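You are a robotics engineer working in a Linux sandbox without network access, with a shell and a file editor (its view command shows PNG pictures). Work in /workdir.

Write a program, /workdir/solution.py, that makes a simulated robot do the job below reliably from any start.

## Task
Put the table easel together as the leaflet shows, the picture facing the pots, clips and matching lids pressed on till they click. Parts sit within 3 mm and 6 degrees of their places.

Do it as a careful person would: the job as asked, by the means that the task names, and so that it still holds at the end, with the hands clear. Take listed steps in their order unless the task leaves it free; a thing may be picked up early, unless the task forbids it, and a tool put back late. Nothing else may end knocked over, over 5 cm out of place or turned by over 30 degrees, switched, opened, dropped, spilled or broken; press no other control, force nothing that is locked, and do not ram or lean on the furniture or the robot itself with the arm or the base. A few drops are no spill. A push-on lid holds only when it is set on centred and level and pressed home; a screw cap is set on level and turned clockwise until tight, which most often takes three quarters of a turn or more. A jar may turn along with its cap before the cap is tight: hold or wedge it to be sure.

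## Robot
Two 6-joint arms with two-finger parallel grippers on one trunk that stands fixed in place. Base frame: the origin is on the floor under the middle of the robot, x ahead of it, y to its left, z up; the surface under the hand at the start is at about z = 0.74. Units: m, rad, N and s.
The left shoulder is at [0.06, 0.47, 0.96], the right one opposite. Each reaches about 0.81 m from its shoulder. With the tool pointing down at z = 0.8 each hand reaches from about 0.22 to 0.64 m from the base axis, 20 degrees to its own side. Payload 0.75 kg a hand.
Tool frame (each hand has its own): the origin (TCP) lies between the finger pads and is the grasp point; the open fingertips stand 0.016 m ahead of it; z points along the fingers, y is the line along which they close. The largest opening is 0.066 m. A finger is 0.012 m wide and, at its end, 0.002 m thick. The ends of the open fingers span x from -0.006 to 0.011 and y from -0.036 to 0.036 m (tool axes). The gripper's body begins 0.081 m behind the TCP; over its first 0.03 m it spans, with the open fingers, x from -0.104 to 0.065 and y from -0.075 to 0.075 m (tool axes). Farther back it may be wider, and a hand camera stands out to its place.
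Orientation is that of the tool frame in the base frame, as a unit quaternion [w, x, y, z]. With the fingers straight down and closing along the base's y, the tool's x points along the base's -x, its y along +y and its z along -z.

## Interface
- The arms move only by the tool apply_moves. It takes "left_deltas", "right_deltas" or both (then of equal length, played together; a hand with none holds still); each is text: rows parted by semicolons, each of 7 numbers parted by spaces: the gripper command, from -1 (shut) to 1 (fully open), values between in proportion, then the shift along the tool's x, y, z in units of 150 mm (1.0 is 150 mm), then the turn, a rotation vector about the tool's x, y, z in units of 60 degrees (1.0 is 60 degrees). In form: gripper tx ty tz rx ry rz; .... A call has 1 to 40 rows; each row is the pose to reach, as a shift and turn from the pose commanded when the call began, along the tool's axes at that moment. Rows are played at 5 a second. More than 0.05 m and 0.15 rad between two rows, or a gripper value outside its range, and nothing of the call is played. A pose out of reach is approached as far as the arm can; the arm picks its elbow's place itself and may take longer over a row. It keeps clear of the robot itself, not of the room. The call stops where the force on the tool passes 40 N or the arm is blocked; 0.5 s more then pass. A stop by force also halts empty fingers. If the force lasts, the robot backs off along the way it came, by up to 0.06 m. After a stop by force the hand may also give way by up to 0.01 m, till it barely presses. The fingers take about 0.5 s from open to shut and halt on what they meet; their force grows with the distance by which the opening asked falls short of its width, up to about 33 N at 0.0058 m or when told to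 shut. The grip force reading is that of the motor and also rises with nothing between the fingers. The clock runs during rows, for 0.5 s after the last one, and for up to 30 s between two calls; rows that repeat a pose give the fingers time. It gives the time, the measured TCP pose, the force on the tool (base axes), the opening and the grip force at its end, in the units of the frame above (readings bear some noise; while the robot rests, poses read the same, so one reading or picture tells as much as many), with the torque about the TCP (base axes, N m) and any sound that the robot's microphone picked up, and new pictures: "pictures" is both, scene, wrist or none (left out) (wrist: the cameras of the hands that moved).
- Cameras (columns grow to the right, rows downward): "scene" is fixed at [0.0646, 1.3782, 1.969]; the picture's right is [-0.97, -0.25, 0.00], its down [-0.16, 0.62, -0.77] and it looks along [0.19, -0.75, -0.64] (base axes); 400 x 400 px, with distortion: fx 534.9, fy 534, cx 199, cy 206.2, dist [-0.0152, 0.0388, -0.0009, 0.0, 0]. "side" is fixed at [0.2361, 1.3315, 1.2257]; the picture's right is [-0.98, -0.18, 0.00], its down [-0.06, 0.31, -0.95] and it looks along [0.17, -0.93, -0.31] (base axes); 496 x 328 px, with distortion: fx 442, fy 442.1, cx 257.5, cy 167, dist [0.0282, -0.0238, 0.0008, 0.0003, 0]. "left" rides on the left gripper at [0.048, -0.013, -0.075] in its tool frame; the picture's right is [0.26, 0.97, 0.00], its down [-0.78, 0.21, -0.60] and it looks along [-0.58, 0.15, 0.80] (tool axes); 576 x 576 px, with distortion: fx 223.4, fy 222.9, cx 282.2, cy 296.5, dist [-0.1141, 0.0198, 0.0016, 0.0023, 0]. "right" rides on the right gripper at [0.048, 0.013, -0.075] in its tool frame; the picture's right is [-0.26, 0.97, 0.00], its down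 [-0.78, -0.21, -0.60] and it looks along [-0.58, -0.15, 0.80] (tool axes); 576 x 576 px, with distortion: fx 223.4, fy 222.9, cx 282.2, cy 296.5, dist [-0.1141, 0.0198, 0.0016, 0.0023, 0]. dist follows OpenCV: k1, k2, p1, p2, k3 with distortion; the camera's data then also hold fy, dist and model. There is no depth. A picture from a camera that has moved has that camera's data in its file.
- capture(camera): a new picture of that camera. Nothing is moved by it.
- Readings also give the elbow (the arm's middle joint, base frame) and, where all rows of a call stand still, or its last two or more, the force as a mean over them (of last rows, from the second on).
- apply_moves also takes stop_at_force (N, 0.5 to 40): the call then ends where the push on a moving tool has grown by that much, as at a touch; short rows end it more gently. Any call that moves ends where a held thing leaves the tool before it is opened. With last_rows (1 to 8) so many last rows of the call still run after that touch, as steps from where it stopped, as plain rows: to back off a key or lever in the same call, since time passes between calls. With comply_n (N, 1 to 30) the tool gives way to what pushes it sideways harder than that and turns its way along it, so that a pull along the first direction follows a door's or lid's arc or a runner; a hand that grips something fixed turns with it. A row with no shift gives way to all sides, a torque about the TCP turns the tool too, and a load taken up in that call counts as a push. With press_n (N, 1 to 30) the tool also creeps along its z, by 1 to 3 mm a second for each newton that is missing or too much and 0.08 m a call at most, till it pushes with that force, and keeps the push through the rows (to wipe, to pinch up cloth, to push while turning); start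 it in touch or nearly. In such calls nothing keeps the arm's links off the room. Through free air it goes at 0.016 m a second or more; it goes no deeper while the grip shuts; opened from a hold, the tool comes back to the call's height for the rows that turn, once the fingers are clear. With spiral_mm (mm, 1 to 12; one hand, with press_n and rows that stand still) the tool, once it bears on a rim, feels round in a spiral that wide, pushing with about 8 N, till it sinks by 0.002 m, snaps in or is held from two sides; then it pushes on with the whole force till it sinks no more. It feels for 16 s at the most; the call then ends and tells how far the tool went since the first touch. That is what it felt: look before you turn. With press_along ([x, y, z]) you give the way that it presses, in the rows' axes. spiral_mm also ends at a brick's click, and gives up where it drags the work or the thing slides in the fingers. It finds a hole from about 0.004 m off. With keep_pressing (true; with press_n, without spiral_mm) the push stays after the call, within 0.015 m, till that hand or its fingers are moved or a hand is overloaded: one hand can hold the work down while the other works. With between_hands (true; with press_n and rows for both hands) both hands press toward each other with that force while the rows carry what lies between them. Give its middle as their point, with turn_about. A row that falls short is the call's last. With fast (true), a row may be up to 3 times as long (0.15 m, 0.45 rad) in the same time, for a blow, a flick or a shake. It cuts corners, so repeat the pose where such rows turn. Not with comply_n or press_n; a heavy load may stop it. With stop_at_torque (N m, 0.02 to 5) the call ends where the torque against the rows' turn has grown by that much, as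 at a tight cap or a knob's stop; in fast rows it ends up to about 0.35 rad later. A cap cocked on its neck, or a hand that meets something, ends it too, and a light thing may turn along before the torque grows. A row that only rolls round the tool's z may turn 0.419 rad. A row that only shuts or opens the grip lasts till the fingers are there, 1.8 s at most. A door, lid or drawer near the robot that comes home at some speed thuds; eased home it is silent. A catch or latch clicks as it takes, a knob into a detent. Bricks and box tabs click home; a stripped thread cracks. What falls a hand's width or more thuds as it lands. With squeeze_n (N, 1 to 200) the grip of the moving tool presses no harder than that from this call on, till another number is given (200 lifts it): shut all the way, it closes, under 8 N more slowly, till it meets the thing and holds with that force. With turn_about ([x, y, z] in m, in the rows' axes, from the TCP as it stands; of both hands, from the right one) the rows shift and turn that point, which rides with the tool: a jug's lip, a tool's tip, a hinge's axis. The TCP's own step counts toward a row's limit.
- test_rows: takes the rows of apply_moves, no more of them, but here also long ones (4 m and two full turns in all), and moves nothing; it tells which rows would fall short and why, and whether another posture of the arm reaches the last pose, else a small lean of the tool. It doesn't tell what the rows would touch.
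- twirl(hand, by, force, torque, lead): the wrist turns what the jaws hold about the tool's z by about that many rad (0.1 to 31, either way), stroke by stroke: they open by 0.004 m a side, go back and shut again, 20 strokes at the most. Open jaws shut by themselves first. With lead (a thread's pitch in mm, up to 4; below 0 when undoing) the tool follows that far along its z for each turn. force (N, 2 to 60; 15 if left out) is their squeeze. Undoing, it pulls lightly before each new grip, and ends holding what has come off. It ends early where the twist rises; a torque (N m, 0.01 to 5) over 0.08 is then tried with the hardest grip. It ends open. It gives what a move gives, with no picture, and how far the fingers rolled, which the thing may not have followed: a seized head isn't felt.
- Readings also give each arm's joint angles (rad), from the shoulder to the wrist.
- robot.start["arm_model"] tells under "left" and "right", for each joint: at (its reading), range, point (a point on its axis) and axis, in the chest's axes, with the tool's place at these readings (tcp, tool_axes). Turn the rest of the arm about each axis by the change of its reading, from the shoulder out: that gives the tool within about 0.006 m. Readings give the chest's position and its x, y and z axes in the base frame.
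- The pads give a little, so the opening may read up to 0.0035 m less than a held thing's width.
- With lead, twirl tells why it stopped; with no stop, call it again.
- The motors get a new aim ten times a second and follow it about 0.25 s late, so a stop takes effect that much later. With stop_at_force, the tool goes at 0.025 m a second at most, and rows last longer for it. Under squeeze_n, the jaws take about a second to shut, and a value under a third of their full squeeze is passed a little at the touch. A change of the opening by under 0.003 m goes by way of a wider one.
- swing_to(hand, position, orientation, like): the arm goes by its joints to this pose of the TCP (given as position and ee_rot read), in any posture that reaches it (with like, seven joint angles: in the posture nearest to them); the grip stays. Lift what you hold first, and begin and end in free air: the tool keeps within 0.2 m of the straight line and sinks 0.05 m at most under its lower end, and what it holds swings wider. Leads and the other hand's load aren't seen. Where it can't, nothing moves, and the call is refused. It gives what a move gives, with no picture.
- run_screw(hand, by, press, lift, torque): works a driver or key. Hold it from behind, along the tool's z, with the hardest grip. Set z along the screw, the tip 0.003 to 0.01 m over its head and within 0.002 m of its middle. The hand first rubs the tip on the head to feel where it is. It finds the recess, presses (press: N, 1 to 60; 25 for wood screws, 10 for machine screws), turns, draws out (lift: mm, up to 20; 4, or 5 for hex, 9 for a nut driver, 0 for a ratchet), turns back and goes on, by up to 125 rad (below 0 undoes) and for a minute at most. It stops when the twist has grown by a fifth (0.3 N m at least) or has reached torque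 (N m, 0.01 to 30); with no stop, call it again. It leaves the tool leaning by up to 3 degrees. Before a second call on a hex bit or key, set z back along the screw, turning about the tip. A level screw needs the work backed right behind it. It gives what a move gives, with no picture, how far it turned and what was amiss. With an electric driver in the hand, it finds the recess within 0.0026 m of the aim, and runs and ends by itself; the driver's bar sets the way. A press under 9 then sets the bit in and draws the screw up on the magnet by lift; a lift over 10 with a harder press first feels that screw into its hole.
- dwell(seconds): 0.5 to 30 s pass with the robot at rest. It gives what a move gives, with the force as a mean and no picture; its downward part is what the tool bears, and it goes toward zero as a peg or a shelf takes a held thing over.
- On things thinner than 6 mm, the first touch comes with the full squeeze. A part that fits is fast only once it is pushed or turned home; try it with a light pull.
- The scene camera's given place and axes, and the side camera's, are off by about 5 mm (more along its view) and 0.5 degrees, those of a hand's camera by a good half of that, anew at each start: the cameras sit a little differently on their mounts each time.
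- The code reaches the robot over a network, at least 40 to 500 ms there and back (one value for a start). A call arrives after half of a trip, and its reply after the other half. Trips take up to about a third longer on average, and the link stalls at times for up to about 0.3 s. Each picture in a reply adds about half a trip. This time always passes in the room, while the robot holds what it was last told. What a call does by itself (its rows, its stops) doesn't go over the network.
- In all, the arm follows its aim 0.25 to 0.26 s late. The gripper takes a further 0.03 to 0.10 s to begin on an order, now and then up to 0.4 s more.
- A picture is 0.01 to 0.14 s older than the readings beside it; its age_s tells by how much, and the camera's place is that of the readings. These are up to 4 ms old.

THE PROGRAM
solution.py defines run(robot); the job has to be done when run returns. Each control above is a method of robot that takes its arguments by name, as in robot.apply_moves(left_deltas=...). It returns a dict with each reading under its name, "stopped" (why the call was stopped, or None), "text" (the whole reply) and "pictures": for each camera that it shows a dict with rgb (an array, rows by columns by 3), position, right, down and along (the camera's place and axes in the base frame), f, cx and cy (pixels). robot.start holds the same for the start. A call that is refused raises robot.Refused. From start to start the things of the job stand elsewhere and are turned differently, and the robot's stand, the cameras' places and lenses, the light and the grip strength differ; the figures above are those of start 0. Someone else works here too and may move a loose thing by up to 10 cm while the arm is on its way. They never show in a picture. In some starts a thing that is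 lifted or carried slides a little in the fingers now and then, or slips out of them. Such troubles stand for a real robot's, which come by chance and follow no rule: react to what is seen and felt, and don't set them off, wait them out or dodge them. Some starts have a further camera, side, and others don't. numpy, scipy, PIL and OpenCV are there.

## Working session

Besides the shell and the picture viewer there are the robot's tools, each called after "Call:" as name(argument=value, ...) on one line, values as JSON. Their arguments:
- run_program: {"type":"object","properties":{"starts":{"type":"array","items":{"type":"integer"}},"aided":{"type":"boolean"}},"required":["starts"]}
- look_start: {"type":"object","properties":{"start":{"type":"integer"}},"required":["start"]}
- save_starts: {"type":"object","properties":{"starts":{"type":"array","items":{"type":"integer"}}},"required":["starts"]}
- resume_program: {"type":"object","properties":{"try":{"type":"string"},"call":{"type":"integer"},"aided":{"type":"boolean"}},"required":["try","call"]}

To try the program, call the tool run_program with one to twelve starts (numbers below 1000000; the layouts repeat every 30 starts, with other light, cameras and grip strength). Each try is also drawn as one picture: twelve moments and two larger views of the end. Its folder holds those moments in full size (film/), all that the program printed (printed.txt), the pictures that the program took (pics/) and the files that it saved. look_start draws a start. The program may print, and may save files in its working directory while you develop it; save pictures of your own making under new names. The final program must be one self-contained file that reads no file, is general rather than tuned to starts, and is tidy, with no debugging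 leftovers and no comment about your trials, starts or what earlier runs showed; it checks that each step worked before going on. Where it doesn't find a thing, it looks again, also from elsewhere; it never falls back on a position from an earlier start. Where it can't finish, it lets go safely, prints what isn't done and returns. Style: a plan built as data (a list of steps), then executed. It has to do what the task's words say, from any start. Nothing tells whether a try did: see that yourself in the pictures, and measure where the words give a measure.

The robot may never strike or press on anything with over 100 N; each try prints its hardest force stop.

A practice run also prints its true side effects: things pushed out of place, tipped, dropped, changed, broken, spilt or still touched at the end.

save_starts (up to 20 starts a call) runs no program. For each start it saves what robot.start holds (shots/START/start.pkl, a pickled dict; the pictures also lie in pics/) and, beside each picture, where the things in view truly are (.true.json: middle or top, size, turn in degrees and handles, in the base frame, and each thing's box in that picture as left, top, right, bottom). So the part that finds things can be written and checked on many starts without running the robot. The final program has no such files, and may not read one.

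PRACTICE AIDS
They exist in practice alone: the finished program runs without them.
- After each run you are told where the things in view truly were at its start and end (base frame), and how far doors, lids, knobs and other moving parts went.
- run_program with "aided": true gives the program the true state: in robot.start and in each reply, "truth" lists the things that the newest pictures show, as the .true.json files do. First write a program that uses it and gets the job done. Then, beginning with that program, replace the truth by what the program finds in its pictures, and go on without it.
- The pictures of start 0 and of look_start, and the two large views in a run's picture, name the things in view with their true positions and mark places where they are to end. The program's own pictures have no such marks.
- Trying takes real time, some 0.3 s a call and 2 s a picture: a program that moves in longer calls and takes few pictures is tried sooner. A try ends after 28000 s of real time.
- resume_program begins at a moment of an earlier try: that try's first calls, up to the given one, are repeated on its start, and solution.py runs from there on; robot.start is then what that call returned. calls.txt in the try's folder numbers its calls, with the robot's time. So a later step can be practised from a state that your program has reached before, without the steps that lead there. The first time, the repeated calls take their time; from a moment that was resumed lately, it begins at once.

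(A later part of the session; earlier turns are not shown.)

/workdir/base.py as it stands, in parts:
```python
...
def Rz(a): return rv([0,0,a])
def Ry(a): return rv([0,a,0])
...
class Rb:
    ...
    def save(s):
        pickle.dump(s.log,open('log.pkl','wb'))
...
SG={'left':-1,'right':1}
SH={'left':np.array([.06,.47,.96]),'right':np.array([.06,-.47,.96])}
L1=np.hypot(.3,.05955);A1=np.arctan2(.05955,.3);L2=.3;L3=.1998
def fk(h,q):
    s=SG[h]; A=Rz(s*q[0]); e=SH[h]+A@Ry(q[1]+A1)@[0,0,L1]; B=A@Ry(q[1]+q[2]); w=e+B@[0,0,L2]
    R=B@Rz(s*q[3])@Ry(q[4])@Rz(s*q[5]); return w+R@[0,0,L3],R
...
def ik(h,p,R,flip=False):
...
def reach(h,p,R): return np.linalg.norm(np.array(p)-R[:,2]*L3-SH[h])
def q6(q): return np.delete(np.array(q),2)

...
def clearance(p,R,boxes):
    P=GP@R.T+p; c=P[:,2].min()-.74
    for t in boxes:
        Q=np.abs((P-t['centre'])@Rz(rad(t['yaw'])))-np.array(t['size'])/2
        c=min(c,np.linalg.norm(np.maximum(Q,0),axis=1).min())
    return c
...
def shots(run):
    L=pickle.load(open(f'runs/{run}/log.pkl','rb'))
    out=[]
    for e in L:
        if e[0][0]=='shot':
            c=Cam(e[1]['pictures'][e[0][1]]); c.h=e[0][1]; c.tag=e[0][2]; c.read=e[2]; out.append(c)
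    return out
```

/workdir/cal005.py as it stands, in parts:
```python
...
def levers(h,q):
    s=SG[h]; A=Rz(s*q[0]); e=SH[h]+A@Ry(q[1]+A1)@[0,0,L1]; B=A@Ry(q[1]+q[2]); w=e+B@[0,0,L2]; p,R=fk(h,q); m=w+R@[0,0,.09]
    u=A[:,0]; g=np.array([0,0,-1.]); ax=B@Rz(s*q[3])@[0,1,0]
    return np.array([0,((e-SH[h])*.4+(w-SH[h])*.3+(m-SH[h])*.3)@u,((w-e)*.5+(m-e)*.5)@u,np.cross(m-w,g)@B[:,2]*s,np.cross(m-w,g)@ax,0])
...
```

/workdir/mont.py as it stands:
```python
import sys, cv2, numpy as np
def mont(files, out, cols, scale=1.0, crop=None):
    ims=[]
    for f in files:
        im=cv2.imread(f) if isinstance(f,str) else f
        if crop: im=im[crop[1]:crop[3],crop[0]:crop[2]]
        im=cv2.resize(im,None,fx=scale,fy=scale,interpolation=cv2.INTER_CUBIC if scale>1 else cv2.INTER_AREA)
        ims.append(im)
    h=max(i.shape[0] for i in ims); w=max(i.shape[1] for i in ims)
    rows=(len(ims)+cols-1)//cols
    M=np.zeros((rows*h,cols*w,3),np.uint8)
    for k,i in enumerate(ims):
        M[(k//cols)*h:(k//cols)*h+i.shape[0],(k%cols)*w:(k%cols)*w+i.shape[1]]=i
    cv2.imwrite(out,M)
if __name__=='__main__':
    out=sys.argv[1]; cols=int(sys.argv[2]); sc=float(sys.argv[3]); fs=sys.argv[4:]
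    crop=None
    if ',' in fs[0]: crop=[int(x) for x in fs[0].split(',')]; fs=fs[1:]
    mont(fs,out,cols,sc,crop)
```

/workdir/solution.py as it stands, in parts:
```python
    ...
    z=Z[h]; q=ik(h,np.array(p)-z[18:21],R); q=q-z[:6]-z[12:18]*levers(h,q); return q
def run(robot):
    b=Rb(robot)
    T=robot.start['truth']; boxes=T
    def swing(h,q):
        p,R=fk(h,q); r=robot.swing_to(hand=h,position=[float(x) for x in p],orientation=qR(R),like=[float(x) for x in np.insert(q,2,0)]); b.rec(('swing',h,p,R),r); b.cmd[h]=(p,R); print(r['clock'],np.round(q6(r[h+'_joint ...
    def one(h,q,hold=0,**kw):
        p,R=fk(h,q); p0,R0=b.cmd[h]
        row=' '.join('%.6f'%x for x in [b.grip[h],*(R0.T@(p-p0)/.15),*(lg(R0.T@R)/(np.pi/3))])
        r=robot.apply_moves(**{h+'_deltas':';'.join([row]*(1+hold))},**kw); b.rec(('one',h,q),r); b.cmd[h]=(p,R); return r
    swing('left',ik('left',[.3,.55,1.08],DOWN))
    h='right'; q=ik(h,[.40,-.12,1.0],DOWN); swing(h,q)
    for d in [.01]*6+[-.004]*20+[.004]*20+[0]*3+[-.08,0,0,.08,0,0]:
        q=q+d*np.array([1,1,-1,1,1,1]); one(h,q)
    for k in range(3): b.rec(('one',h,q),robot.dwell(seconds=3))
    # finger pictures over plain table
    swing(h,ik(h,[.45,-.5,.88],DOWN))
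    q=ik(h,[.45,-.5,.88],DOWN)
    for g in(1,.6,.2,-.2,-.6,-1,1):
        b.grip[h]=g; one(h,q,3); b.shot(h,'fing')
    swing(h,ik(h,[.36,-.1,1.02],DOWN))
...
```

Call:
run_program(starts=[0], aided=true)

```text
start 0: the program crashed; ended at 63 s after 52 calls; force stops 0; side effects: none; picture: runs/006_start0/film.png
truly, at the start (base frame, m): easel base middle [0.438, 0.041, 0.75], turned -92.0 degrees; green easel side middle [0.505, -0.204, 0.833], turned -89.0 degrees; green easel side middle [0.507, -0.274, 0.833], turned -89.0 degrees; orange cross rail middle [0.29, 0.259, 0.757], turned -85.0 degrees; orange cross rail middle [0.551, 0.375, 0.757], turned 119.0 degrees; picture board middle [0.511, 0.344, 0.828], turned -73.0 degrees; yellow paint pot middle [0.671, -0.292, 0.762], turned 22.0 degrees; red paint pot middle [0.412, -0.136, 0.762], turned 108.0 degrees; brown paint pot middle [0.389, -0.249, 0.762], turned -18.0 degrees; black picture clip middle [0.614, 0.217, 0.755], turned -111.0 degrees; black picture clip middle [0.372, 0.461, 0.755], turned -168.0 degrees; yellow pot lid middle [0.221, 0.157, 0.746], turned -146.0 degrees; red pot lid middle [0.267, 0.013, 0.746], turned 0.0 degrees; brown pot lid middle [0.28, -0.119, 0.746], turned -168.0 degrees; slotted rest middle [0.461, 0.329, 0.753], turned -73.0 degrees; slotted block middle [0.517, -0.239, 0.755], turned -89.0 degrees
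truly, at the end (base frame, m): easel base middle [0.438, 0.041, 0.75], turned -92.0 degrees; green easel side middle [0.505, -0.204, 0.833], turned -89.0 degrees; green easel side middle [0.507, -0.274, 0.833], turned -89.0 degrees; orange cross rail middle [0.29, 0.259, 0.757], turned -85.0 degrees; orange cross rail middle [0.551, 0.375, 0.757], turned 119.0 degrees; picture board middle [0.511, 0.344, 0.828], turned -73.0 degrees; yellow paint pot middle [0.671, -0.292, 0.762], turned 22.0 degrees; red paint pot middle [0.412, -0.136, 0.762], turned 108.0 degrees; brown paint pot middle [0.389, -0.249, 0.762], turned -18.0 degrees; black picture clip middle [0.614, 0.217, 0.755], turned -111.0 degrees; black picture clip middle [0.372, 0.461, 0.755], turned -168.0 degrees; yellow pot lid middle [0.221, 0.157, 0.746], turned -146.0 degrees; red pot lid middle [0.267, 0.013, 0.746], turned 0.0 degrees; brown pot lid middle [0.28, -0.119, 0.746], turned -168.0 degrees; slotted block middle [0.517, -0.239, 0.755], turned -89.0 degrees; slotted rest middle [0.461, 0.329, 0.753], turned -73.0 degrees
2.0 [ 0.001  0.024 -0.002  0.    -0.006 -0.001]
3.5 [ 0.003  0.003 -0.003  0.     0.007  0.001]
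Traceback (most recent call last):
  File "solution.py", line 18, in run
    q=q+d*np.array([1,1,-1,1,1,1]); one(h,q)
                                    ~~~^^^^^
  File "solution.py", line 14, in one
    r=robot.apply_moves(**{h+'_deltas':';'.join([row]*(1+hold))},**kw); b.rec(('one',h,q),r); b.cmd[h]=(p,R); return r
Refused: row 1 steps farther than a row can; nothing moved
```

```bash
cd /workdir; sed -i 's/\[-.08,0,0,.08,0,0\]/[-.04,-.04,0,0,.04,.04,0,0]/' solution.py; python3 - <<'E'
s=open('/workdir/solution.py').read()
s=s.replace("def run(robot):\n    b=Rb(robot)\n","def run(robot):\n    b=Rb(robot)\n    try: main(robot,b)\n    finally: b.save()\ndef main(robot,b):\n")
open('/workdir/solution.py','w').write(s)
E
```

```text
(no output)
```

Call:
run_program(starts=[0], aided=true)

```text
start 0: the program ran to its end; ended at 156 s after 110 calls; force stops 0; side effects: none; picture: runs/007_start0/film.png
truly, at the start (base frame, m): easel base middle [0.438, 0.041, 0.75], turned -92.0 degrees; green easel side middle [0.505, -0.204, 0.833], turned -89.0 degrees; green easel side middle [0.507, -0.274, 0.833], turned -89.0 degrees; orange cross rail middle [0.29, 0.259, 0.757], turned -85.0 degrees; orange cross rail middle [0.551, 0.375, 0.757], turned 119.0 degrees; picture board middle [0.511, 0.344, 0.828], turned -73.0 degrees; yellow paint pot middle [0.671, -0.292, 0.762], turned 22.0 degrees; red paint pot middle [0.412, -0.136, 0.762], turned 108.0 degrees; brown paint pot middle [0.389, -0.249, 0.762], turned -18.0 degrees; black picture clip middle [0.614, 0.217, 0.755], turned -111.0 degrees; black picture clip middle [0.372, 0.461, 0.755], turned -168.0 degrees; yellow pot lid middle [0.221, 0.157, 0.746], turned -146.0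 degrees; red pot lid middle [0.267, 0.013, 0.746], turned 0.0 degrees; brown pot lid middle [0.28, -0.119, 0.746], turned -168.0 degrees; slotted rest middle [0.461, 0.329, 0.753], turned -73.0 degrees; slotted block middle [0.517, -0.239, 0.755], turned -89.0 degrees
truly, at the end (base frame, m): easel base middle [0.401, 0.027, 0.75], turned -98.0 degrees; green easel side middle [0.505, -0.204, 0.833], turned -89.0 degrees; green easel side middle [0.507, -0.274, 0.833], turned -89.0 degrees; orange cross rail middle [0.29, 0.259, 0.757], turned -85.0 degrees; orange cross rail middle [0.551, 0.375, 0.757], turned 119.0 degrees; picture board middle [0.511, 0.344, 0.828], turned -73.0 degrees; yellow paint pot middle [0.671, -0.292, 0.762], turned 22.0 degrees; red paint pot middle [0.412, -0.136, 0.762], turned 108.0 degrees; brown paint pot middle [0.389, -0.249, 0.762], turned -18.0 degrees; black picture clip middle [0.614, 0.217, 0.755], turned -111.0 degrees; black picture clip middle [0.372, 0.461, 0.755], turned -168.0 degrees; yellow pot lid middle [0.221, 0.157, 0.746], turned -146.0 degrees; red pot lid middle [0.267, 0.013, 0.746], turned 0.0 degrees; brown pot lid middle [0.28, -0.119, 0.746], turned -168.0 degrees; slotted block middle [0.517, -0.239, 0.755], turned -89.0 degrees; slotted rest middle [0.461, 0.329, 0.753], turned -73.0 degrees
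err mm [ 9.5 -4.5 -5.6] deg [-0.2 -0.5 -0.5] F [16.8, 15.9, 4.4] dq [-0.015  0.017 -0.011 -0.011 -0.004 -0.003]
[{'name': 'easel base', 'centre': [0.436, 0.041, 0.75], 'size': [0.26, 0.205, 0.02], 'yaw': -92.0, 'tilt': 0, 'foot_top_z': [0.74, 0.76]}]
right t 142.1 err mm [10.7 -4.9 -5.3] deg [-0.4 -0.4 -0.5] F [17.8, 15.7, 3.6] dq [-0.018  0.017 -0.013 -0.013 -0.003 -0.003]
[{'name': 'easel base', 'centre': [0.435, 0.04, 0.75], 'size': [0.26, 0.205, 0.02], 'yaw': -92.0, 'tilt': 0, 'foot_top_z': [0.74, 0.76]}]
right t 143.5 err mm [10.1 -5.2 -5.5] deg [-0.5 -0.3 -0.6] F [16.3, 15.1, 4.7] dq [-0.017  0.016 -0.012 -0.013 -0.001 -0.002]
[{'name': 'easel base', 'centre': [0.433, 0.039, 0.75], 'size': [0.26, 0.205, 0.02], 'yaw': -93.0, 'tilt': 0, 'foot_top_z': [0.74, 0.76]}]
right t 144.9 err mm [ 9.5 -4.9 -5.7] deg [-0.5 -0.3 -0.6] F [15.9, 15.0, 4.5] dq [-0.017  0.016 -0.012 -0.013 -0.001 -0.003]
[{'name': 'easel base', 'centre': [0.428, 0.038, 0.75], 'size': [0.26, 0.205, 0.02], 'yaw': -94.0, 'tilt': 0, 'foot_top_z': [0.74, 0.76]}]
right t 146.2 err mm [ 8.7 -5.4 -5.7] deg [-0.5 -0.3 -0.5] F [15.2, 15.4, 2.9] dq [-0.016  0.014 -0.007 -0.011 -0.     0.   ]
[{'name': 'easel base', 'centre': [0.424, 0.036, 0.75], 'size': [0.26, 0.205, 0.02], 'yaw': -95.0, 'tilt': 0, 'foot_top_z': [0.74, 0.76]}]
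right t 147.6 err mm [11.1 -5.3 -5.7] deg [-0.5 -0.3 -0.7] F [14.6, 12.8, 5.2] dq [-0.02   0.02  -0.016 -0.011  0.002 -0.003]
[{'name': 'easel base', 'centre': [0.422, 0.035, 0.75], 'size': [0.26, 0.205, 0.02], 'yaw': -95.0, 'tilt': 0, 'foot_top_z': [0.74, 0.76]}]
right t 149.0 err mm [10.6 -4.8 -5.6] deg [-0.6 -0.3 -0.7] F [15.4, 15.4, 3.4] dq [-0.019  0.019 -0.015 -0.013  0.003  0.001]
[{'name': 'easel base', 'centre': [0.417, 0.034, 0.75], 'size': [0.26, 0.205, 0.02], 'yaw': -96.0, 'tilt': 0, 'foot_top_z': [0.74, 0.76]}]
right t 150.3 err mm [ 9.9 -4.9 -5.8] deg [-0.6 -0.3 -0.7] F [14.9, 16.1, 2.9] dq [-0.017  0.019 -0.014 -0.011  0.004  0.001]
[{'name': 'easel base', 'centre': [0.413, 0.033, 0.75], 'size': [0.26, 0.205, 0.02], 'yaw': -97.0, 'tilt': 0, 'foot_top_z': [0.74, 0.76]}]
right t 151.7 err mm [ 9.9 -4.7 -5.9] deg [-0.7 -0.3 -0.9] F [15.2, 15.4, 3.3] dq [-0.018  0.018 -0.014 -0.011  0.005  0.002]
[{'name': 'easel base', 'centre': [0.408, 0.032, 0.75], 'size': [0.26, 0.205, 0.02], 'yaw': -98.0, 'tilt': 0, 'foot_top_z': [0.74, 0.76]}]
right t 154.4 err mm [ -4.4  -4.6 -26.4] deg [-2.9  1.4  0.2] F [-1.6, -1.2, -7.9] dq [ 0.004  0.046  0.012 -0.002 -0.001  0.001]
```

```bash
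cd /workdir; python3 - <<'E'
from cal005 import *
from mont import mont
L=pickle.load(open('runs/007_start0/log.pkl','rb'))
np.set_printoptions(linewidth=200,suppress=True)
E=[e for e in L if e[0][0]=='one'][:60]
q0=E[0][0][2]
for e in E:
    r=e[1]; q=ik('right',r['right_position'],Rq(r['right_ee_rot'])); qq=q6(r['right_joint angles'])
    print(r['clock'],int(round((e[0][2]-q0)[0]*1e3)),np.round((qq-q0)*1e3*[1,1,-1,1,1,1]).astype(int),np.round((qq-e[0][2])*1e3*[1,1,-1,1,1,1]).astype(int),np.round((q-qq)*1e3,1))
S=shots('007_start0')
print([(c.tag,c.read['right_width']) for c in S])
mont([S[i].rgb[::-1,::-1,::-1] for i in (0,3,5,7,9,10)],'v/a.png',3)
E
```

```text
4.7 0 [-4  4 -8 -1 -5 -5] [-4  4 -8 -1 -5 -5] [ 1.  -0.8  0.2 -0.2 -0.  -0.1]
5.9 10 [ 9 14 -5  7  5  5] [ -1   4 -15  -3  -5  -5] [-1.2  0.7 -0.  -0.3 -0.3  0.7]
7.0 20 [19 23  4 13 14 17] [ -1   3 -16  -7  -6  -3] [-0.1  0.1 -0.8 -1.3  1.7 -0.1]
8.3 30 [24 34 13 30 24 23] [ -6   4 -17   0  -6  -7] [ 0.7 -1.8  1.8 -0.5 -0.7  1.8]
9.4 40 [36 42 20 35 31 35] [ -4   2 -20  -5  -9  -5] [ 1.2  0.2 -0.7  0.1  0.9  2.5]
10.7 50 [50 51 30 44 40 50] [  0   1 -20  -6 -10   0] [ 0.8  0.6  0.6 -0.3 -0.1  1.3]
11.8 46 [49 53 30 48 42 50] [  3   7 -16   2  -4   4] [ 0.7  0.5 -1.4 -1.2  0.6  2.3]
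13.0 42 [42 53 30 48 42 43] [  0  11 -12   6   0   1] [ 1.5  0.2 -0.9 -3.2 -0.5  3.1]
14.2 38 [40 53 32 41 40 42] [ 2 15 -6  3  2  4] [ 0.8 -1.4  3.7 -0.9 -3.3  1.1]
15.3 34 [35 53 32 34 40 35] [ 1 19 -2  0  6  1] [ 0.2  0.   1.2 -0.1 -1.6  0.6]
16.6 30 [31 53 32 34 37 30] [ 1 23  2  4  7  0] [ 0.2 -1.4  3.  -2.  -2.9  1.4]
17.8 26 [28 53 32 34 37 26] [ 2 27  6  8 11  0] [-0.5 -0.   1.  -2.2 -2.2  3.7]
18.9 22 [26 53 27 23 30 26] [ 4 31  5  1  8  4] [-0.9 -0.3  1.3 -0.  -2.4 -0.9]
20.1 18 [21 53 14 20 19 21] [ 3 35 -4  2  1  3] [ 0.5 -0.8  0.1 -2.8  0.5  0.2]
21.3 14 [16 53 14 18 19 16] [ 2 39  0  4  5  2] [ 0.4 -0.7 -0.5 -1.1  1.   0.1]
22.5 10 [12 51 13 11 19 14] [ 2 41  3  1  9  4] [-0.4 -0.3  1.1  1.3 -1.1 -0.6]
23.7 6 [ 9 51  9  9 12  9] [ 3 45  3  3  6  3] [-1.1  0.3 -0.   0.1 -0.2  0.6]
25.0 2 [ 3 49  6  9 11  3] [ 1 47  4  7  9  1] [ 0.4  0.9  0.  -0.1 -0.7  2.1]
26.2 -2 [ 0 39 -7  4 -2 -2] [ 2 41 -5  6  0  0] [-1.4  0.5 -1.2  0.   1.   2.3]
27.4 -6 [-4 39 -7 -3 -2 -4] [ 2 45 -1  3  4  2] [ 1.5 -0.8 -0.4 -0.1  0.4  3.3]
28.5 -10 [-11  37  -7  -3  -2  -9] [-1 47  3  7  8  1] [ 1.4  0.9 -1.8 -0.5  2.1  1.3]
29.7 -14 [-11  32  -8 -13  -3 -11] [ 3 46  6  1 11  3] [-0.1 -1.2  3.   0.8 -3.9  1.9]
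30.9 -18 [-16  30 -10 -13  -3 -14] [ 2 48  8  5 15  4] [-0.8 -0.6  1.4  0.6 -2.9  1.2]
32.1 -22 [-21  20 -26 -17 -19 -18] [ 1 42 -4  5  3  4] [-0.4  1.7 -3.2  1.5  0.9  0.8]
33.3 -26 [-26  20 -26 -20 -19 -25] [ 0 46  0  6  7  1] [-0.3 -0.9  0.8  0.1 -1.9  1. ]
34.5 -30 [-30  13 -36 -26 -31 -28] [ 0 43 -6  4 -1  2] [ 0.9 -0.6 -0.3  0.3 -0.7  1.6]
35.6 -26 [-28  11 -38 -27 -30 -26] [ -2  37 -12  -1  -4   0] [ 1.2 -1.5  2.2 -1.4 -3.2 -0. ]
36.8 -22 [-25  11 -38 -26 -30 -26] [ -3  33 -16  -4  -8  -4] [ 0.1 -0.7 -0.1 -1.  -0.3  1.8]
38.0 -18 [-23   9 -34 -20 -24 -23] [ -5  27 -16  -2  -6  -5] [ 1.3  0.4  0.9 -1.2  0.4  1.6]
39.2 -14 [-19   9 -31 -13 -21 -19] [ -5  23 -17   1  -7  -5] [-0.4  0.9  0.2 -1.1 -0.7 -0.3]
40.5 -10 [-12   9 -26 -13 -16 -14] [ -2  19 -16  -3  -6  -4] [-1.4  0.1  0.7  0.5 -1.9  0.7]
41.6 -6 [ -9   9 -17 -10  -9  -9] [ -3  15 -11  -4  -3  -3] [ 1.5  0.1  0.6 -2.3  0.1  1.5]
42.8 -2 [ -4  11 -15  -7  -7  -5] [ -2  13 -13  -5  -5  -3] [ 1.5 -1.4  1.8 -2.4 -1.6  2.5]
44.0 2 [ 0 11 -8  0  0 -2] [ -2   9 -10  -2  -2  -4] [-0.6 -1.2  2.3  0.6 -1.   1.3]
45.2 6 [ 5 11 -5  0  5  3] [ -1   5 -11  -6  -1  -3] [-0.3  0.4 -1.   0.8  1.4 -0.4]
46.4 10 [ 7 18  2 11 11  5] [-3  8 -8  1  1 -5] [ 1.2 -1.2  2.1 -0.  -2.1  1.1]
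47.6 14 [12 23  7 11 14  9] [-2  9 -7 -3  0 -5] [-1.3 -0.7 -0.3  0.1 -0.5 -0.3]
48.7 18 [17 23  9 11 16 16] [-1  5 -9 -7 -2 -2] [-0.3 -0.8  1.9  0.4 -2.7  0.6]
50.0 22 [21 32 16 16 24 19] [-1 10 -6 -6  2 -3] [ 0.6 -0.9 -0.5 -2.5 -0.5  2.7]
51.2 26 [21 32 16 23 21 21] [ -5   6 -10  -3  -5  -5] [ 0.8 -1.2  0.  -1.2 -1.   0.8]
52.4 30 [26 34 18 28 28 26] [ -4   4 -12  -2  -2  -4] [-0.2 -1.8  2.7 -1.3 -3.3  2. ]
53.6 34 [31 35 18 28 28 31] [ -3   1 -16  -6  -6  -3] [ 0.8 -0.3  0.9 -0.9 -1.4  0.9]
54.7 38 [36 44 27 32 37 35] [ -2   6 -11  -6  -1  -3] [-0.5 -0.3 -0.2  0.1  0.2  0.9]
56.0 42 [40 48 28 42 40 38] [ -2   6 -14   0  -2  -4] [ 0.2  0.6 -2.6 -0.7  0.6  2.7]
57.2 46 [43 49 30 42 40 43] [ -3   3 -16  -4  -6  -3] [ 1.6 -0.7 -0.5 -0.4  0.5  2.1]
58.4 50 [49 56 35 46 47 49] [ -1   6 -15  -4  -3  -1] [-0.4 -0.2  0.2 -0.7 -1.6  0.2]
59.6 50 [49 58 39 48 47 49] [ -1   8 -11  -2  -3  -1] [-0.  -1.1  2.5 -2.8 -0.9 -1.3]
60.8 50 [49 58 39 48 47 49] [ -1   8 -11  -2  -3  -1] [ 0.2 -0.5  1.  -2.7 -0.1 -1. ]
62.0 50 [49 58 41 48 47 49] [-1  8 -9 -2 -3 -1] [ 0.6  0.5  1.7 -2.7  0.2 -0.6]
63.2 10 [14 58 13 14 16 12] [ 4 48  3  4  6  2] [ 0.5 -1.9  2.9 -0.1 -3.9  2.1]
64.4 -30 [-26   9 -38 -24 -31 -30] [ 4 39 -8  6 -1  0] [ 0.7  0.3  0.4 -3.  -1.7  1.4]
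65.6 -30 [-26   7 -40 -26 -33 -32] [  4  37 -10   4  -3  -2] [-0.3  1.4 -0.8 -1.1  0.3  0.4]
66.8 -30 [-26   7 -41 -26 -33 -32] [  4  37 -11   4  -3  -2] [-0.6 -0.3  0.7  0.3 -1.8  0.1]
67.9 10 [ 9 14 -5  4  4  7] [ -1   4 -15  -6  -6  -3] [ 0.1 -0.1 -0.4 -0.2 -0.8 -0. ]
69.1 50 [49 60 42 42 47 45] [-1 10 -8 -8 -3 -5] [-1.1  0.  -0.5  0.1 -0.7  1.6]
70.2 50 [49 60 44 44 47 47] [-1 10 -6 -6 -3 -3] [-0.2  1.1  0.1 -1.8 -0.4  0.6]
71.4 50 [49 62 44 44 47 47] [-1 12 -6 -6 -3 -3] [ 0.4 -1.5 -0.6 -1.7  0.9  1.2]
75.3 50 [50 62 48 44 49 49] [ 0 12 -2 -6 -1 -1] [ 0.6  0.9 -0.6 -1.6  0.4  0.5]
79.3 50 [50 63 48 44 49 49] [ 0 13 -2 -6 -1 -1] [ 1.1  0.6 -1.5 -1.6  0.6  1.1]
83.2 50 [50 65 49 44 49 49] [ 0 15 -1 -6 -1 -1] [ 1.5 -1.  -0.1 -1.6 -0.2  1.4]
[('fing', 0.0659), ('fing', 0.053), ('fing', 0.0401), ('fing', 0.026), ('fing', 0.0129), ('fing', 0.0), ('fing', 0.0659), ('hand', 0.0659), ('hand', 0.0659), ('hand', 0.0659), ('hand', 0.0659), ('well', 0.0), ('well', 0.0), ('well', 0.0), ('well', 0.0), ('', 0.0)]
```

View /workdir/v/a.png

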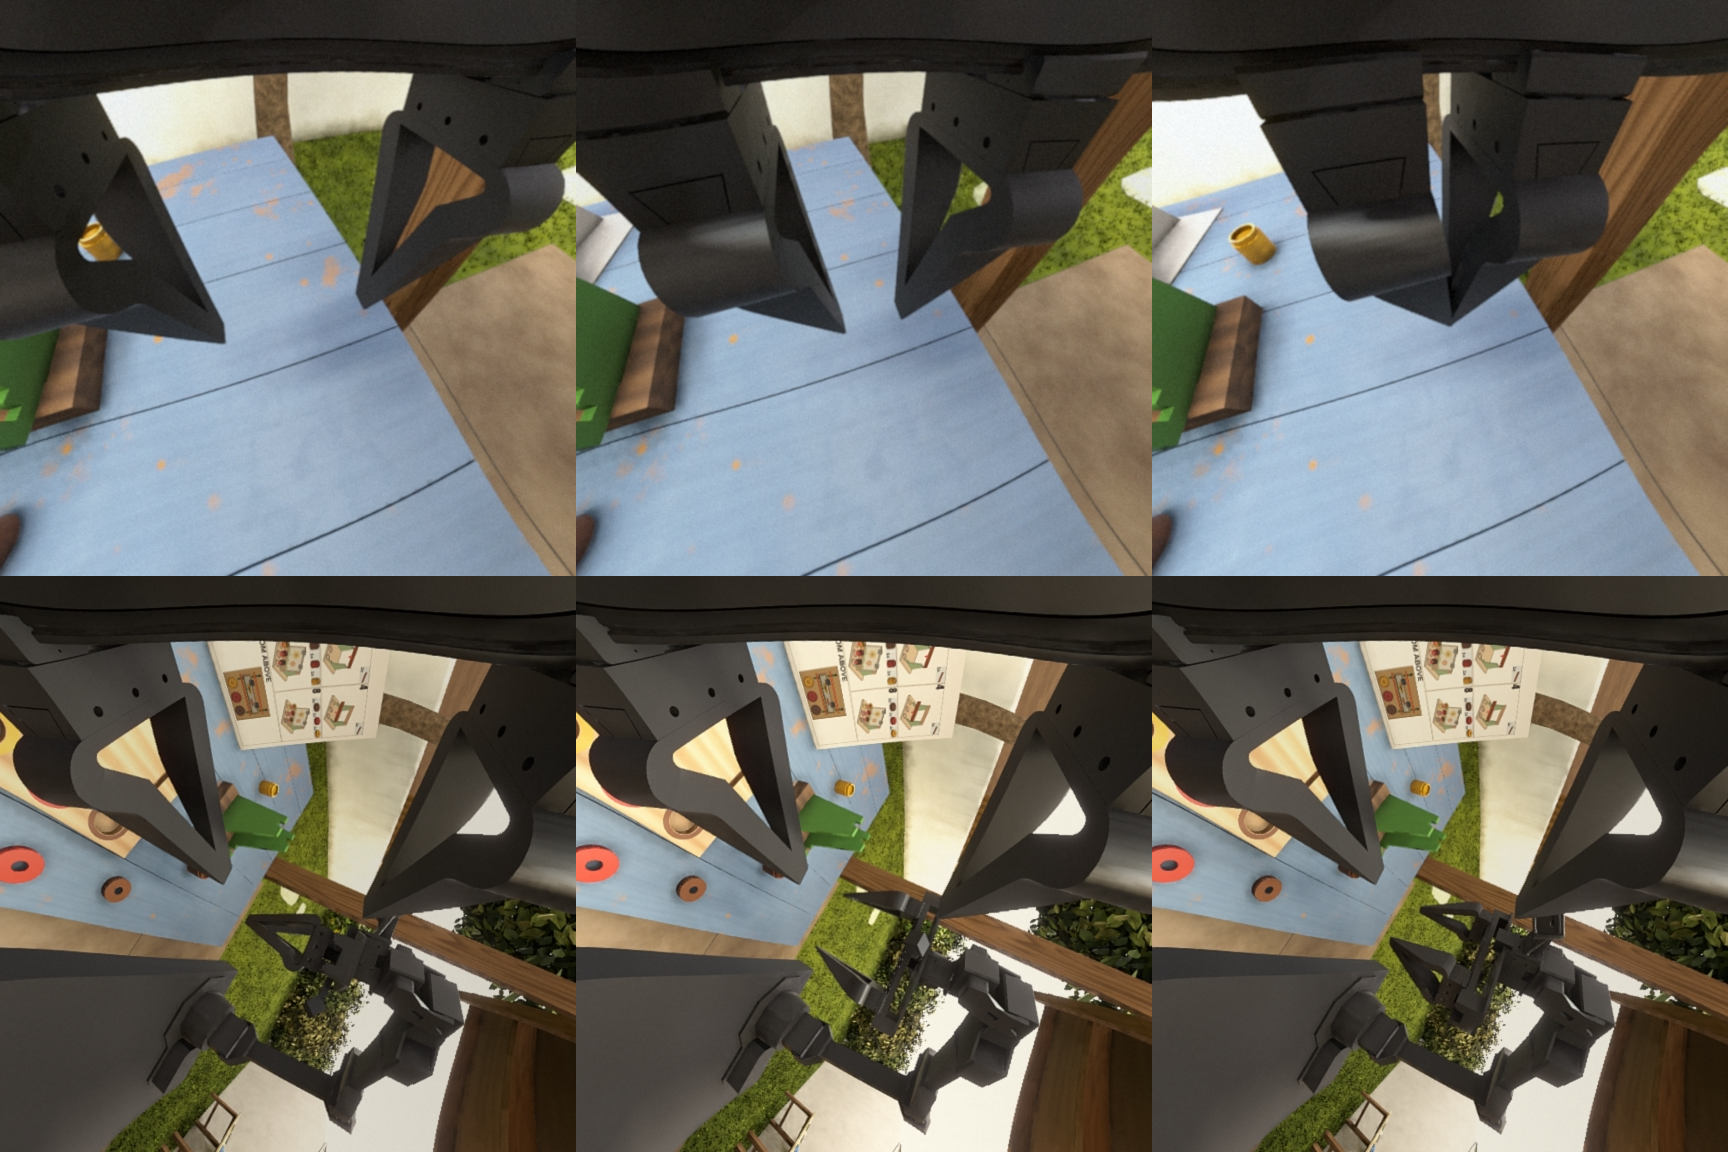

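```bash
cd /workdir
cat >> base.py <<'E'
def jac(h,q):
    s=SG[h]; A=Rz(s*q[0]); e=SH[h]+A@Ry(q[1]+A1)@[0,0,L1]; B=A@Ry(q[1]+q[2]); w=e+B@[0,0,L2]; p,R=fk(h,q)
    ax=np.array([[0,0,s],A[:,1],A[:,1],s*B[:,2],B@Rz(s*q[3])@[0,1,0],s*R[:,2]]); o=np.array([SH[h],SH[h],e,w,w,w])
    return np.r_[np.cross(ax,p-o).T,ax.T]
E
python3 - <<'E'
from cal005 import *
np.set_printoptions(linewidth=200,suppress=True,precision=4)
D=[]
for run,tmax in(('005_start0',170),('007_start0',135)):
  for e in pickle.load(open(f'runs/{run}/log.pkl','rb')):
    if e[0][0] in('go','one','swing'):
        h=e[0][1]; r=e[1]
        if r['clock']>tmax or 'out of reach' in r['text']: continue
        qc=e[0][2] if e[0][0]=='one' else ik(h,*e[0][2:]); q=q6(r[h+'_joint angles'])
        if abs(q-qc).max()>.06: continue
        tau=jac(h,q).T@np.r_[r[h+'_ft_force'],r[h+'_ft_torque']]
        D.append((h,q-qc,tau,levers(h,q),run))
for h in('left','right'):
  for j in range(6):
    d=[x for x in D if x[0]==h]
    y=np.array([x[1][j] for x in d]); X=np.array([[x[2][j],x[3][j],1] for x in d])
    c=np.linalg.lstsq(X,y,rcond=None)[0]
    print(h,j,'1/kp, sag, const',c,'rms',np.std(y-X@c).round(4),'tau range',X[:,0].min().round(2),X[:,0].max().round(2), 'lever',X[:,1].min().round(2),X[:,1].max().round(2))
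E
ls -la --time-style=full-iso runs/007_start0 runs/005_start0 | grep -v '^total' | awk '{print $7,$9}'
```

```text
left 0 1/kp, sag, const [ 0.0001  0.     -0.0005] rms 0.0038 tau range -2.87 2.41 lever 0.0 0.0
left 1 1/kp, sag, const [ 0.0038 -0.0613  0.0307] rms 0.0152 tau range -4.06 4.14 lever 0.14 0.47
left 2 1/kp, sag, const [ 0.0012  0.0438 -0.0157] rms 0.0064 tau range -5.79 7.16 lever 0.16 0.32
left 3 1/kp, sag, const [ 0.0001  0.0497 -0.0005] rms 0.0074 tau range -1.44 1.2 lever -0.08 0.06
left 4 1/kp, sag, const [-0.0001  0.026   0.0051] rms 0.0052 tau range -4.27 5.47 lever -0.07 0.04
left 5 1/kp, sag, const [-0.0281  0.     -0.0015] rms 0.0067 tau range -0.05 0.09 lever 0.0 0.0
right 0 1/kp, sag, const [ 0.0014  0.     -0.0002] rms 0.003 tau range -2.98 2.85 lever 0.0 0.0
right 1 1/kp, sag, const [-0.0008 -0.0845  0.0496] rms 0.0172 tau range -3.2 3.07 lever 0.17 0.46
right 2 1/kp, sag, const [ 0.0013  0.0705 -0.0179] rms 0.009 tau range -5.85 6.13 lever 0.16 0.31
right 3 1/kp, sag, const [ 0.0091 -0.0337  0.0007] rms 0.0051 tau range -0.42 0.93 lever -0.06 0.05
right 4 1/kp, sag, const [-0.0011 -0.0135  0.0034] rms 0.0074 tau range -4.32 4.71 lever -0.07 0.04
right 5 1/kp, sag, const [ 0.0238  0.     -0.001 ] rms 0.0045 tau range -0.09 0.1 lever 0.0 0.0
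 
20:15:45.423338893 .
20:21:45.947354099 ..
00:00:00.000000000 calls.txt
20:15:45.411338892 film
00:00:00.000000000 film.png
20:15:33.039338371 log.pkl
20:15:33.005432053 pics
20:15:31.664213774 printed.txt
20:12:46.921633991 solution.py
 
 
20:24:20.391360613 .
20:21:45.947354099 ..
00:00:00.000000000 calls.txt
20:24:20.379360613 film
00:00:00.000000000 film.png
20:24:02.631359864 log.pkl
20:24:02.604992047 pics
20:24:00.164762292 printed.txt
20:21:45.954515267 solution.py
```

```bash
cd /workdir; cat > solution.py <<'E'
import sys,os,time
sys.path.insert(0,'/workdir')
from cal005 import *
def run(robot):
    rng=np.random.default_rng(int(robot.start['left_position'][0]*1e4)); H=('left','right'); log=[]
    cmd={}
    def good(h,q):
        p,R=fk(h,q); return reach(h,p,R)<.58 and reach(h,p,R)>.3 and clearance(p,R,[])>.21 and p[2]<1.12 and -SG[h]*p[1]>.2 and .3<p[0]<.68 and R[2,2]<-.4 and q[4]>.3 and abs(q[3])<1.3
    for h in H:
        q=ik(h,[.42,-SG[h]*.35,1.03],DOWN); p,R=fk(h,q)
        robot.swing_to(hand=h,position=p.tolist(),orientation=qR(R),like=np.insert(q,2,0).tolist()); cmd[h]=q
    t0=time.time()
    for k in range(70):
        new={}
        for h in H:
            while True:
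                q=cmd[h]+rng.choice([-1,1],6)*rng.uniform(.3,1,6)*[.1,.16,.22,.2,.2,.2]
                if good(h,q): break
            new[h]=q
        n=int(rng.choice([5,5,8])); kw={}
        for h in H:
            p0,R0=fk(h,cmd[h]); rows=[]
            for i in range(1,n+1):
                p,R=fk(h,cmd[h]+(new[h]-cmd[h])*i/n); rows.append(' '.join('%.6f'%x for x in [1,*(R0.T@(p-p0)/.15),*(lg(R0.T@R)/(np.pi/3))]))
            kw[h+'_deltas']=';'.join(rows)
        r=robot.apply_moves(**kw); log.append((dict(cmd),dict(new),n,r)); cmd=new
        if r['stopped'] or 'out of reach' in r['text']: print(r['text']); break
    print(time.time()-t0,time.strftime('%X'))
    pickle.dump(log,open('log.pkl','wb'))
E
```

```text
(no output)
```

Call:
run_program(starts=[1,2,3,4])

```text
start 1: the program ran to its end; ended at 21 s after 11 calls; force stops 0; side effects: none; picture: runs/008_start1/film.png
truly, at the start (base frame, m): easel base middle [0.511, 0.129, 0.75], turned -7.0 degrees; green easel side middle [0.676, -0.102, 0.833], turned -83.0 degrees; green easel side middle [0.685, -0.172, 0.833], turned -83.0 degrees; orange cross rail middle [0.52, 0.433, 0.771], turned -90.0 degrees; orange cross rail middle [0.468, 0.433, 0.771], turned -90.0 degrees; picture board middle [0.572, 0.433, 0.828], turned -90.0 degrees; yellow paint pot middle [0.426, -0.071, 0.762], turned 140.0 degrees; red paint pot middle [0.538, -0.035, 0.762], turned -142.0 degrees; brown paint pot middle [0.389, -0.205, 0.762], turned -90.0 degrees; black picture clip middle [0.652, 0.279, 0.755], turned 6.0 degrees; black picture clip middle [0.34, 0.345, 0.755], turned -109.0 degrees; yellow pot lid middle [0.355, -0.033, 0.746], turned 86.0 degrees; red pot lid middle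 [0.456, -0.211, 0.746], turned 125.0 degrees; brown pot lid middle [0.496, -0.326, 0.746], turned -82.0 degrees; slotted rest middle [0.52, 0.433, 0.753], turned -90.0 degrees; slotted block middle [0.692, -0.136, 0.755], turned -83.0 degrees
truly, at the end (base frame, m): easel base middle [0.511, 0.129, 0.75], turned -7.0 degrees; green easel side middle [0.676, -0.102, 0.833], turned -83.0 degrees; green easel side middle [0.685, -0.172, 0.833], turned -83.0 degrees; orange cross rail middle [0.52, 0.433, 0.771], turned -90.0 degrees; orange cross rail middle [0.468, 0.433, 0.771], turned -90.0 degrees; picture board middle [0.572, 0.433, 0.828], turned -90.0 degrees; yellow paint pot middle [0.426, -0.071, 0.762], turned 140.0 degrees; red paint pot middle [0.538, -0.035, 0.762], turned -142.0 degrees; brown paint pot middle [0.389, -0.205, 0.762], turned -90.0 degrees; black picture clip middle [0.652, 0.279, 0.755], turned 6.0 degrees; black picture clip middle [0.34, 0.345, 0.755], turned -109.0 degrees; yellow pot lid middle [0.355, -0.033, 0.746], turned 86.0 degrees; red pot lid middle [0.456, -0.211, 0.746], turned 125.0 degrees; brown pot lid middle [0.496, -0.326, 0.746], turned -82.0 degrees; slotted rest middle [0.52, 0.433, 0.753], turned -90.0 degrees
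clock: 20.9
left_position: [0.3414, 0.402, 1.0069]
left_ee_rot: [-0.368, -0.221, 0.865, 0.261]
left_ft_force: [-14.3, 3.8, -3.9]
left_ft_torque: [0.0, -0.31, -0.08]
left_width: 0.066
left_grasp_force: 0.1
left_joint angles: [0.284, 0.37, 0.0, 1.515, -0.082, 2.19, 0.768]
left_elbow: [0.218, 0.4241, 1.218]
left hand out of reach, approached as far as the arm can: row 1 (row 1: joint 5 at its end (1 is at the shoulder); short by 0.015 m and 0.035 rad)
right_position: [0.4484, -0.425, 1.0972]
right_ee_rot: [0.262, -0.046, 0.964, 0.003]
right_ft_force: [-1.0, -0.9, 3.2]
right_ft_torque: [0.04, 0.28, 0.01]
right_width: 0.066
right_grasp_force: 0.0
right_joint angles: [0.134, -0.229, 0.0, 1.785, -0.042, 1.054, 0.049]
right_elbow: [0.05, -0.4711, 1.2658]
left joints allow a turn about the tool's z of: [3.665, -2.269]
right joints allow a turn about the tool's z of: [2.967, -2.967]
chest position: [0.0001, -0.0001, 0.9601]
chest axes: [[1.0, 0.0, 0.0], [0.0, 1.0, 0.0], [0.0, 0.0, 1.0]]
14.235923051834106 20:28:16

start 2: the program ran to its end; ended at 11 s after 8 calls; force stops 0; side effects: none; picture: runs/008_start2/film.png
truly, at the start (base frame, m): easel base middle [0.604, -0.042, 0.75], turned -101.0 degrees; green easel side middle [0.572, -0.275, 0.833], turned -72.0 degrees; green easel side middle [0.594, -0.341, 0.833], turned -72.0 degrees; orange cross rail middle [0.547, 0.151, 0.744], turned 19.0 degrees; orange cross rail middle [0.473, 0.341, 0.757], turned 93.0 degrees; picture board middle [0.67, 0.291, 0.828], turned -77.0 degrees; yellow paint pot middle [0.465, -0.395, 0.762], turned 88.0 degrees; red paint pot middle [0.455, -0.257, 0.762], turned -170.0 degrees; brown paint pot middle [0.713, -0.283, 0.762], turned 2.0 degrees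; black picture clip middle [0.378, 0.038, 0.755], turned 141.0 degrees; black picture clip middle [0.365, 0.154, 0.755], turned 84.0 degrees; yellow pot lid middle [0.427, -0.096, 0.746], turned -104.0 degrees; red pot lid middle [0.402, -0.451, 0.746], turned 77.0 degrees; brown pot lid middle [0.388, -0.343, 0.746], turned 55.0 degrees; slotted block middle [0.593, -0.305, 0.755], turned -72.0 degrees
truly, at the end (base frame, m): easel base middle [0.604, -0.042, 0.75], turned -101.0 degrees; green easel side middle [0.572, -0.275, 0.833], turned -72.0 degrees; green easel side middle [0.594, -0.341, 0.833], turned -72.0 degrees; orange cross rail middle [0.547, 0.151, 0.744], turned 19.0 degrees; orange cross rail middle [0.473, 0.341, 0.757], turned 93.0 degrees; picture board middle [0.67, 0.291, 0.828], turned -77.0 degrees; yellow paint pot middle [0.465, -0.395, 0.762], turned 88.0 degrees; red paint pot middle [0.455, -0.257, 0.762], turned -170.0 degrees; brown paint pot middle [0.713, -0.283, 0.762], turned 2.0 degrees; black picture clip middle [0.378, 0.038, 0.755], turned 141.0 degrees; black picture clip middle [0.365, 0.154, 0.755], turned 84.0 degrees; yellow pot lid middle [0.427, -0.096, 0.746], turned -104.0 degrees; red pot lid middle [0.402, -0.451, 0.746], turned 77.0 degrees; brown pot lid middle [0.388, -0.343, 0.746], turned 55.0 degrees; slotted rest middle [0.619, 0.279, 0.753], turned -77.0 degrees; slotted block middle [0.593, -0.305, 0.755], turned -72.0 degrees
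clock: 11.3
left_position: [0.4782, 0.3628, 1.0338]
left_ee_rot: [0.121, -0.016, 0.988, -0.099]
left_ft_force: [16.3, -4.0, 4.7]
left_ft_torque: [-0.03, 0.36, -0.01]
left_width: 0.066
left_grasp_force: 0.1
left_joint angles: [0.183, 0.063, 0.0, 1.614, 0.155, 1.19, 0.178]
left_elbow: [0.1371, 0.456, 1.256]
right_position: [0.341, -0.2836, 0.995]
right_ee_rot: [-0.398, -0.075, 0.906, -0.127]
right_ft_force: [-5.5, -3.6, -5.9]
right_ft_torque: [0.27, -0.37, -0.1]
right_width: 0.066
right_grasp_force: 0.1
right_joint angles: [0.525, 0.496, 0.0, 1.311, 0.124, 2.189, 0.384]
right_elbow: [0.229, -0.3722, 1.196]
right hand out of reach, approached as far as the arm can: row 2 (row 2: joint 5 at its end (1 is at the shoulder); short by 0.018 m and 0.052 rad)
left joints allow a turn about the tool's z of: [3.142, -2.793]
right joints allow a turn about the tool's z of: [2.618, -3.316]
chest position: [-0.0001, -0.0002, 0.9602]
chest axes: [[1.0, 0.0, 0.0], [0.0, 1.0, 0.0], [0.0, 0.0, 1.0]]
6.9933531284332275 20:28:08

start 3: the program ran to its end; ended at 146 s after 72 calls; force stops 0; side effects: none; picture: runs/008_start3/film.png
truly, at the start (base frame, m): easel base middle [0.548, -0.072, 0.75], turned 169.0 degrees; green easel side middle [0.443, -0.395, 0.833], turned -80.0 degrees; green easel side middle [0.456, -0.464, 0.833], turned -80.0 degrees; orange cross rail middle [0.334, 0.307, 0.757], turned 78.0 degrees; orange cross rail middle [0.432, 0.231, 0.771], turned -112.0 degrees; picture board middle [0.529, 0.193, 0.828], turned -112.0 degrees; yellow paint pot middle [0.308, -0.35, 0.762], turned 30.0 degrees; red paint pot middle [0.526, -0.268, 0.762], turned -172.0 degrees; brown paint pot middle [0.389, -0.289, 0.762], turned -54.0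 degrees; black picture clip middle [0.321, 0.053, 0.755], turned 118.0 degrees; black picture clip middle [0.346, 0.123, 0.755], turned 115.0 degrees; yellow pot lid middle [0.6, -0.305, 0.746], turned 49.0 degrees; red pot lid middle [0.342, -0.215, 0.746], turned 88.0 degrees; brown pot lid middle [0.357, -0.131, 0.746], turned 70.0 degrees; slotted block middle [0.46, -0.427, 0.755], turned -80.0 degrees; slotted rest middle [0.481, 0.212, 0.753], turned -112.0 degrees
truly, at the end (base frame, m): easel base middle [0.548, -0.072, 0.75], turned 169.0 degrees; green easel side middle [0.443, -0.395, 0.833], turned -80.0 degrees; green easel side middle [0.456, -0.464, 0.833], turned -80.0 degrees; orange cross rail middle [0.334, 0.307, 0.757], turned 78.0 degrees; orange cross rail middle [0.432, 0.231, 0.771], turned -112.0 degrees; picture board middle [0.529, 0.193, 0.828], turned -112.0 degrees; yellow paint pot middle [0.308, -0.35, 0.762], turned 30.0 degrees; red paint pot middle [0.526, -0.268, 0.762], turned -172.0 degrees; brown paint pot middle [0.389, -0.289, 0.762], turned -54.0 degrees; black picture clip middle [0.321, 0.053, 0.755], turned 118.0 degrees; black picture clip middle [0.346, 0.123, 0.755], turned 115.0 degrees; yellow pot lid middle [0.6, -0.305, 0.746], turned 49.0 degrees; red pot lid middle [0.342, -0.215, 0.746], turned 88.0 degrees; brown pot lid middle [0.357, -0.131, 0.746], turned 70.0 degrees
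114.13716053962708 20:29:58

start 4: the program ran to its end; ended at 150 s after 72 calls; force stops 0; side effects: none; picture: runs/008_start4/film.png
truly, at the start (base frame, m): easel base middle [0.523, 0.04, 0.75], turned 3.0 degrees; green easel side middle [0.48, -0.25, 0.833], turned -93.0 degrees; green easel side middle [0.477, -0.32, 0.833], turned -93.0 degrees; orange cross rail middle [0.467, 0.303, 0.771], turned -88.0 degrees; orange cross rail middle [0.247, 0.215, 0.757], turned -88.0 degrees; picture board middle [0.519, 0.305, 0.828], turned -88.0 degrees; yellow paint pot middle [0.362, -0.306, 0.762], turned -34.0 degrees; red paint pot middle [0.32, -0.126, 0.762], turned -27.0 degrees; brown paint pot middle [0.613, -0.184, 0.762], turned 69.0 degrees; black picture clip middle [0.329, 0.315, 0.755], turned 55.0 degrees; black picture clip middle [0.577, 0.299, 0.755], turned 179.0 degrees; yellow pot lid middle [0.634, -0.319, 0.746], turned -61.0 degrees; red pot lid middle [0.465, -0.132, 0.746], turned -145.0 degrees; brown pot lid middle [0.271, -0.229, 0.746], turned 66.0 degrees; slotted block middle [0.489, -0.285, 0.755], turned -93.0 degrees; slotted rest middle [0.467, 0.303, 0.753], turned -88.0 degrees
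truly, at the end (base frame, m): easel base middle [0.523, 0.04, 0.75], turned 3.0 degrees; green easel side middle [0.48, -0.25, 0.833], turned -93.0 degrees; green easel side middle [0.477, -0.32, 0.833], turned -93.0 degrees; orange cross rail middle [0.467, 0.303, 0.771], turned -88.0 degrees; orange cross rail middle [0.247, 0.215, 0.757], turned -88.0 degrees; picture board middle [0.519, 0.305, 0.828], turned -88.0 degrees; yellow paint pot middle [0.362, -0.306, 0.762], turned -34.0 degrees; red paint pot middle [0.32, -0.126, 0.762], turned -27.0 degrees; brown paint pot middle [0.613, -0.184, 0.762], turned 69.0 degrees; black picture clip middle [0.329, 0.315, 0.755], turned 55.0 degrees; black picture clip middle [0.577, 0.299, 0.755], turned 179.0 degrees; yellow pot lid middle [0.634, -0.319, 0.746], turned -61.0 degrees; red pot lid middle [0.465, -0.132, 0.746], turned -145.0 degrees; brown pot lid middle [0.271, -0.229, 0.746], turned 66.0 degrees; slotted rest middle [0.467, 0.303, 0.753], turned -88.0 degrees; slotted block middle [0.489, -0.285, 0.755], turned -93.0 degrees
116.9220016002655 20:30:01
```

```bash
cd /workdir; ls runs; tail -n 2 runs/*_start[1234]/printed.txt
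```

```text
003_start7
004_start0
005_start0
006_start0
007_start0
008_start1
008_start2
008_start3
008_start4
==> runs/008_start1/printed.txt <==
chest axes: [[1.0, 0.0, 0.0], [0.0, 1.0, 0.0], [0.0, 0.0, 1.0]]
14.235923051834106 20:28:16

==> runs/008_start2/printed.txt <==
chest axes: [[1.0, 0.0, 0.0], [0.0, 1.0, 0.0], [0.0, 0.0, 1.0]]
6.9933531284332275 20:28:08

==> runs/008_start3/printed.txt <==
114.13716053962708 20:29:58

==> runs/008_start4/printed.txt <==
116.9220016002655 20:30:01
```

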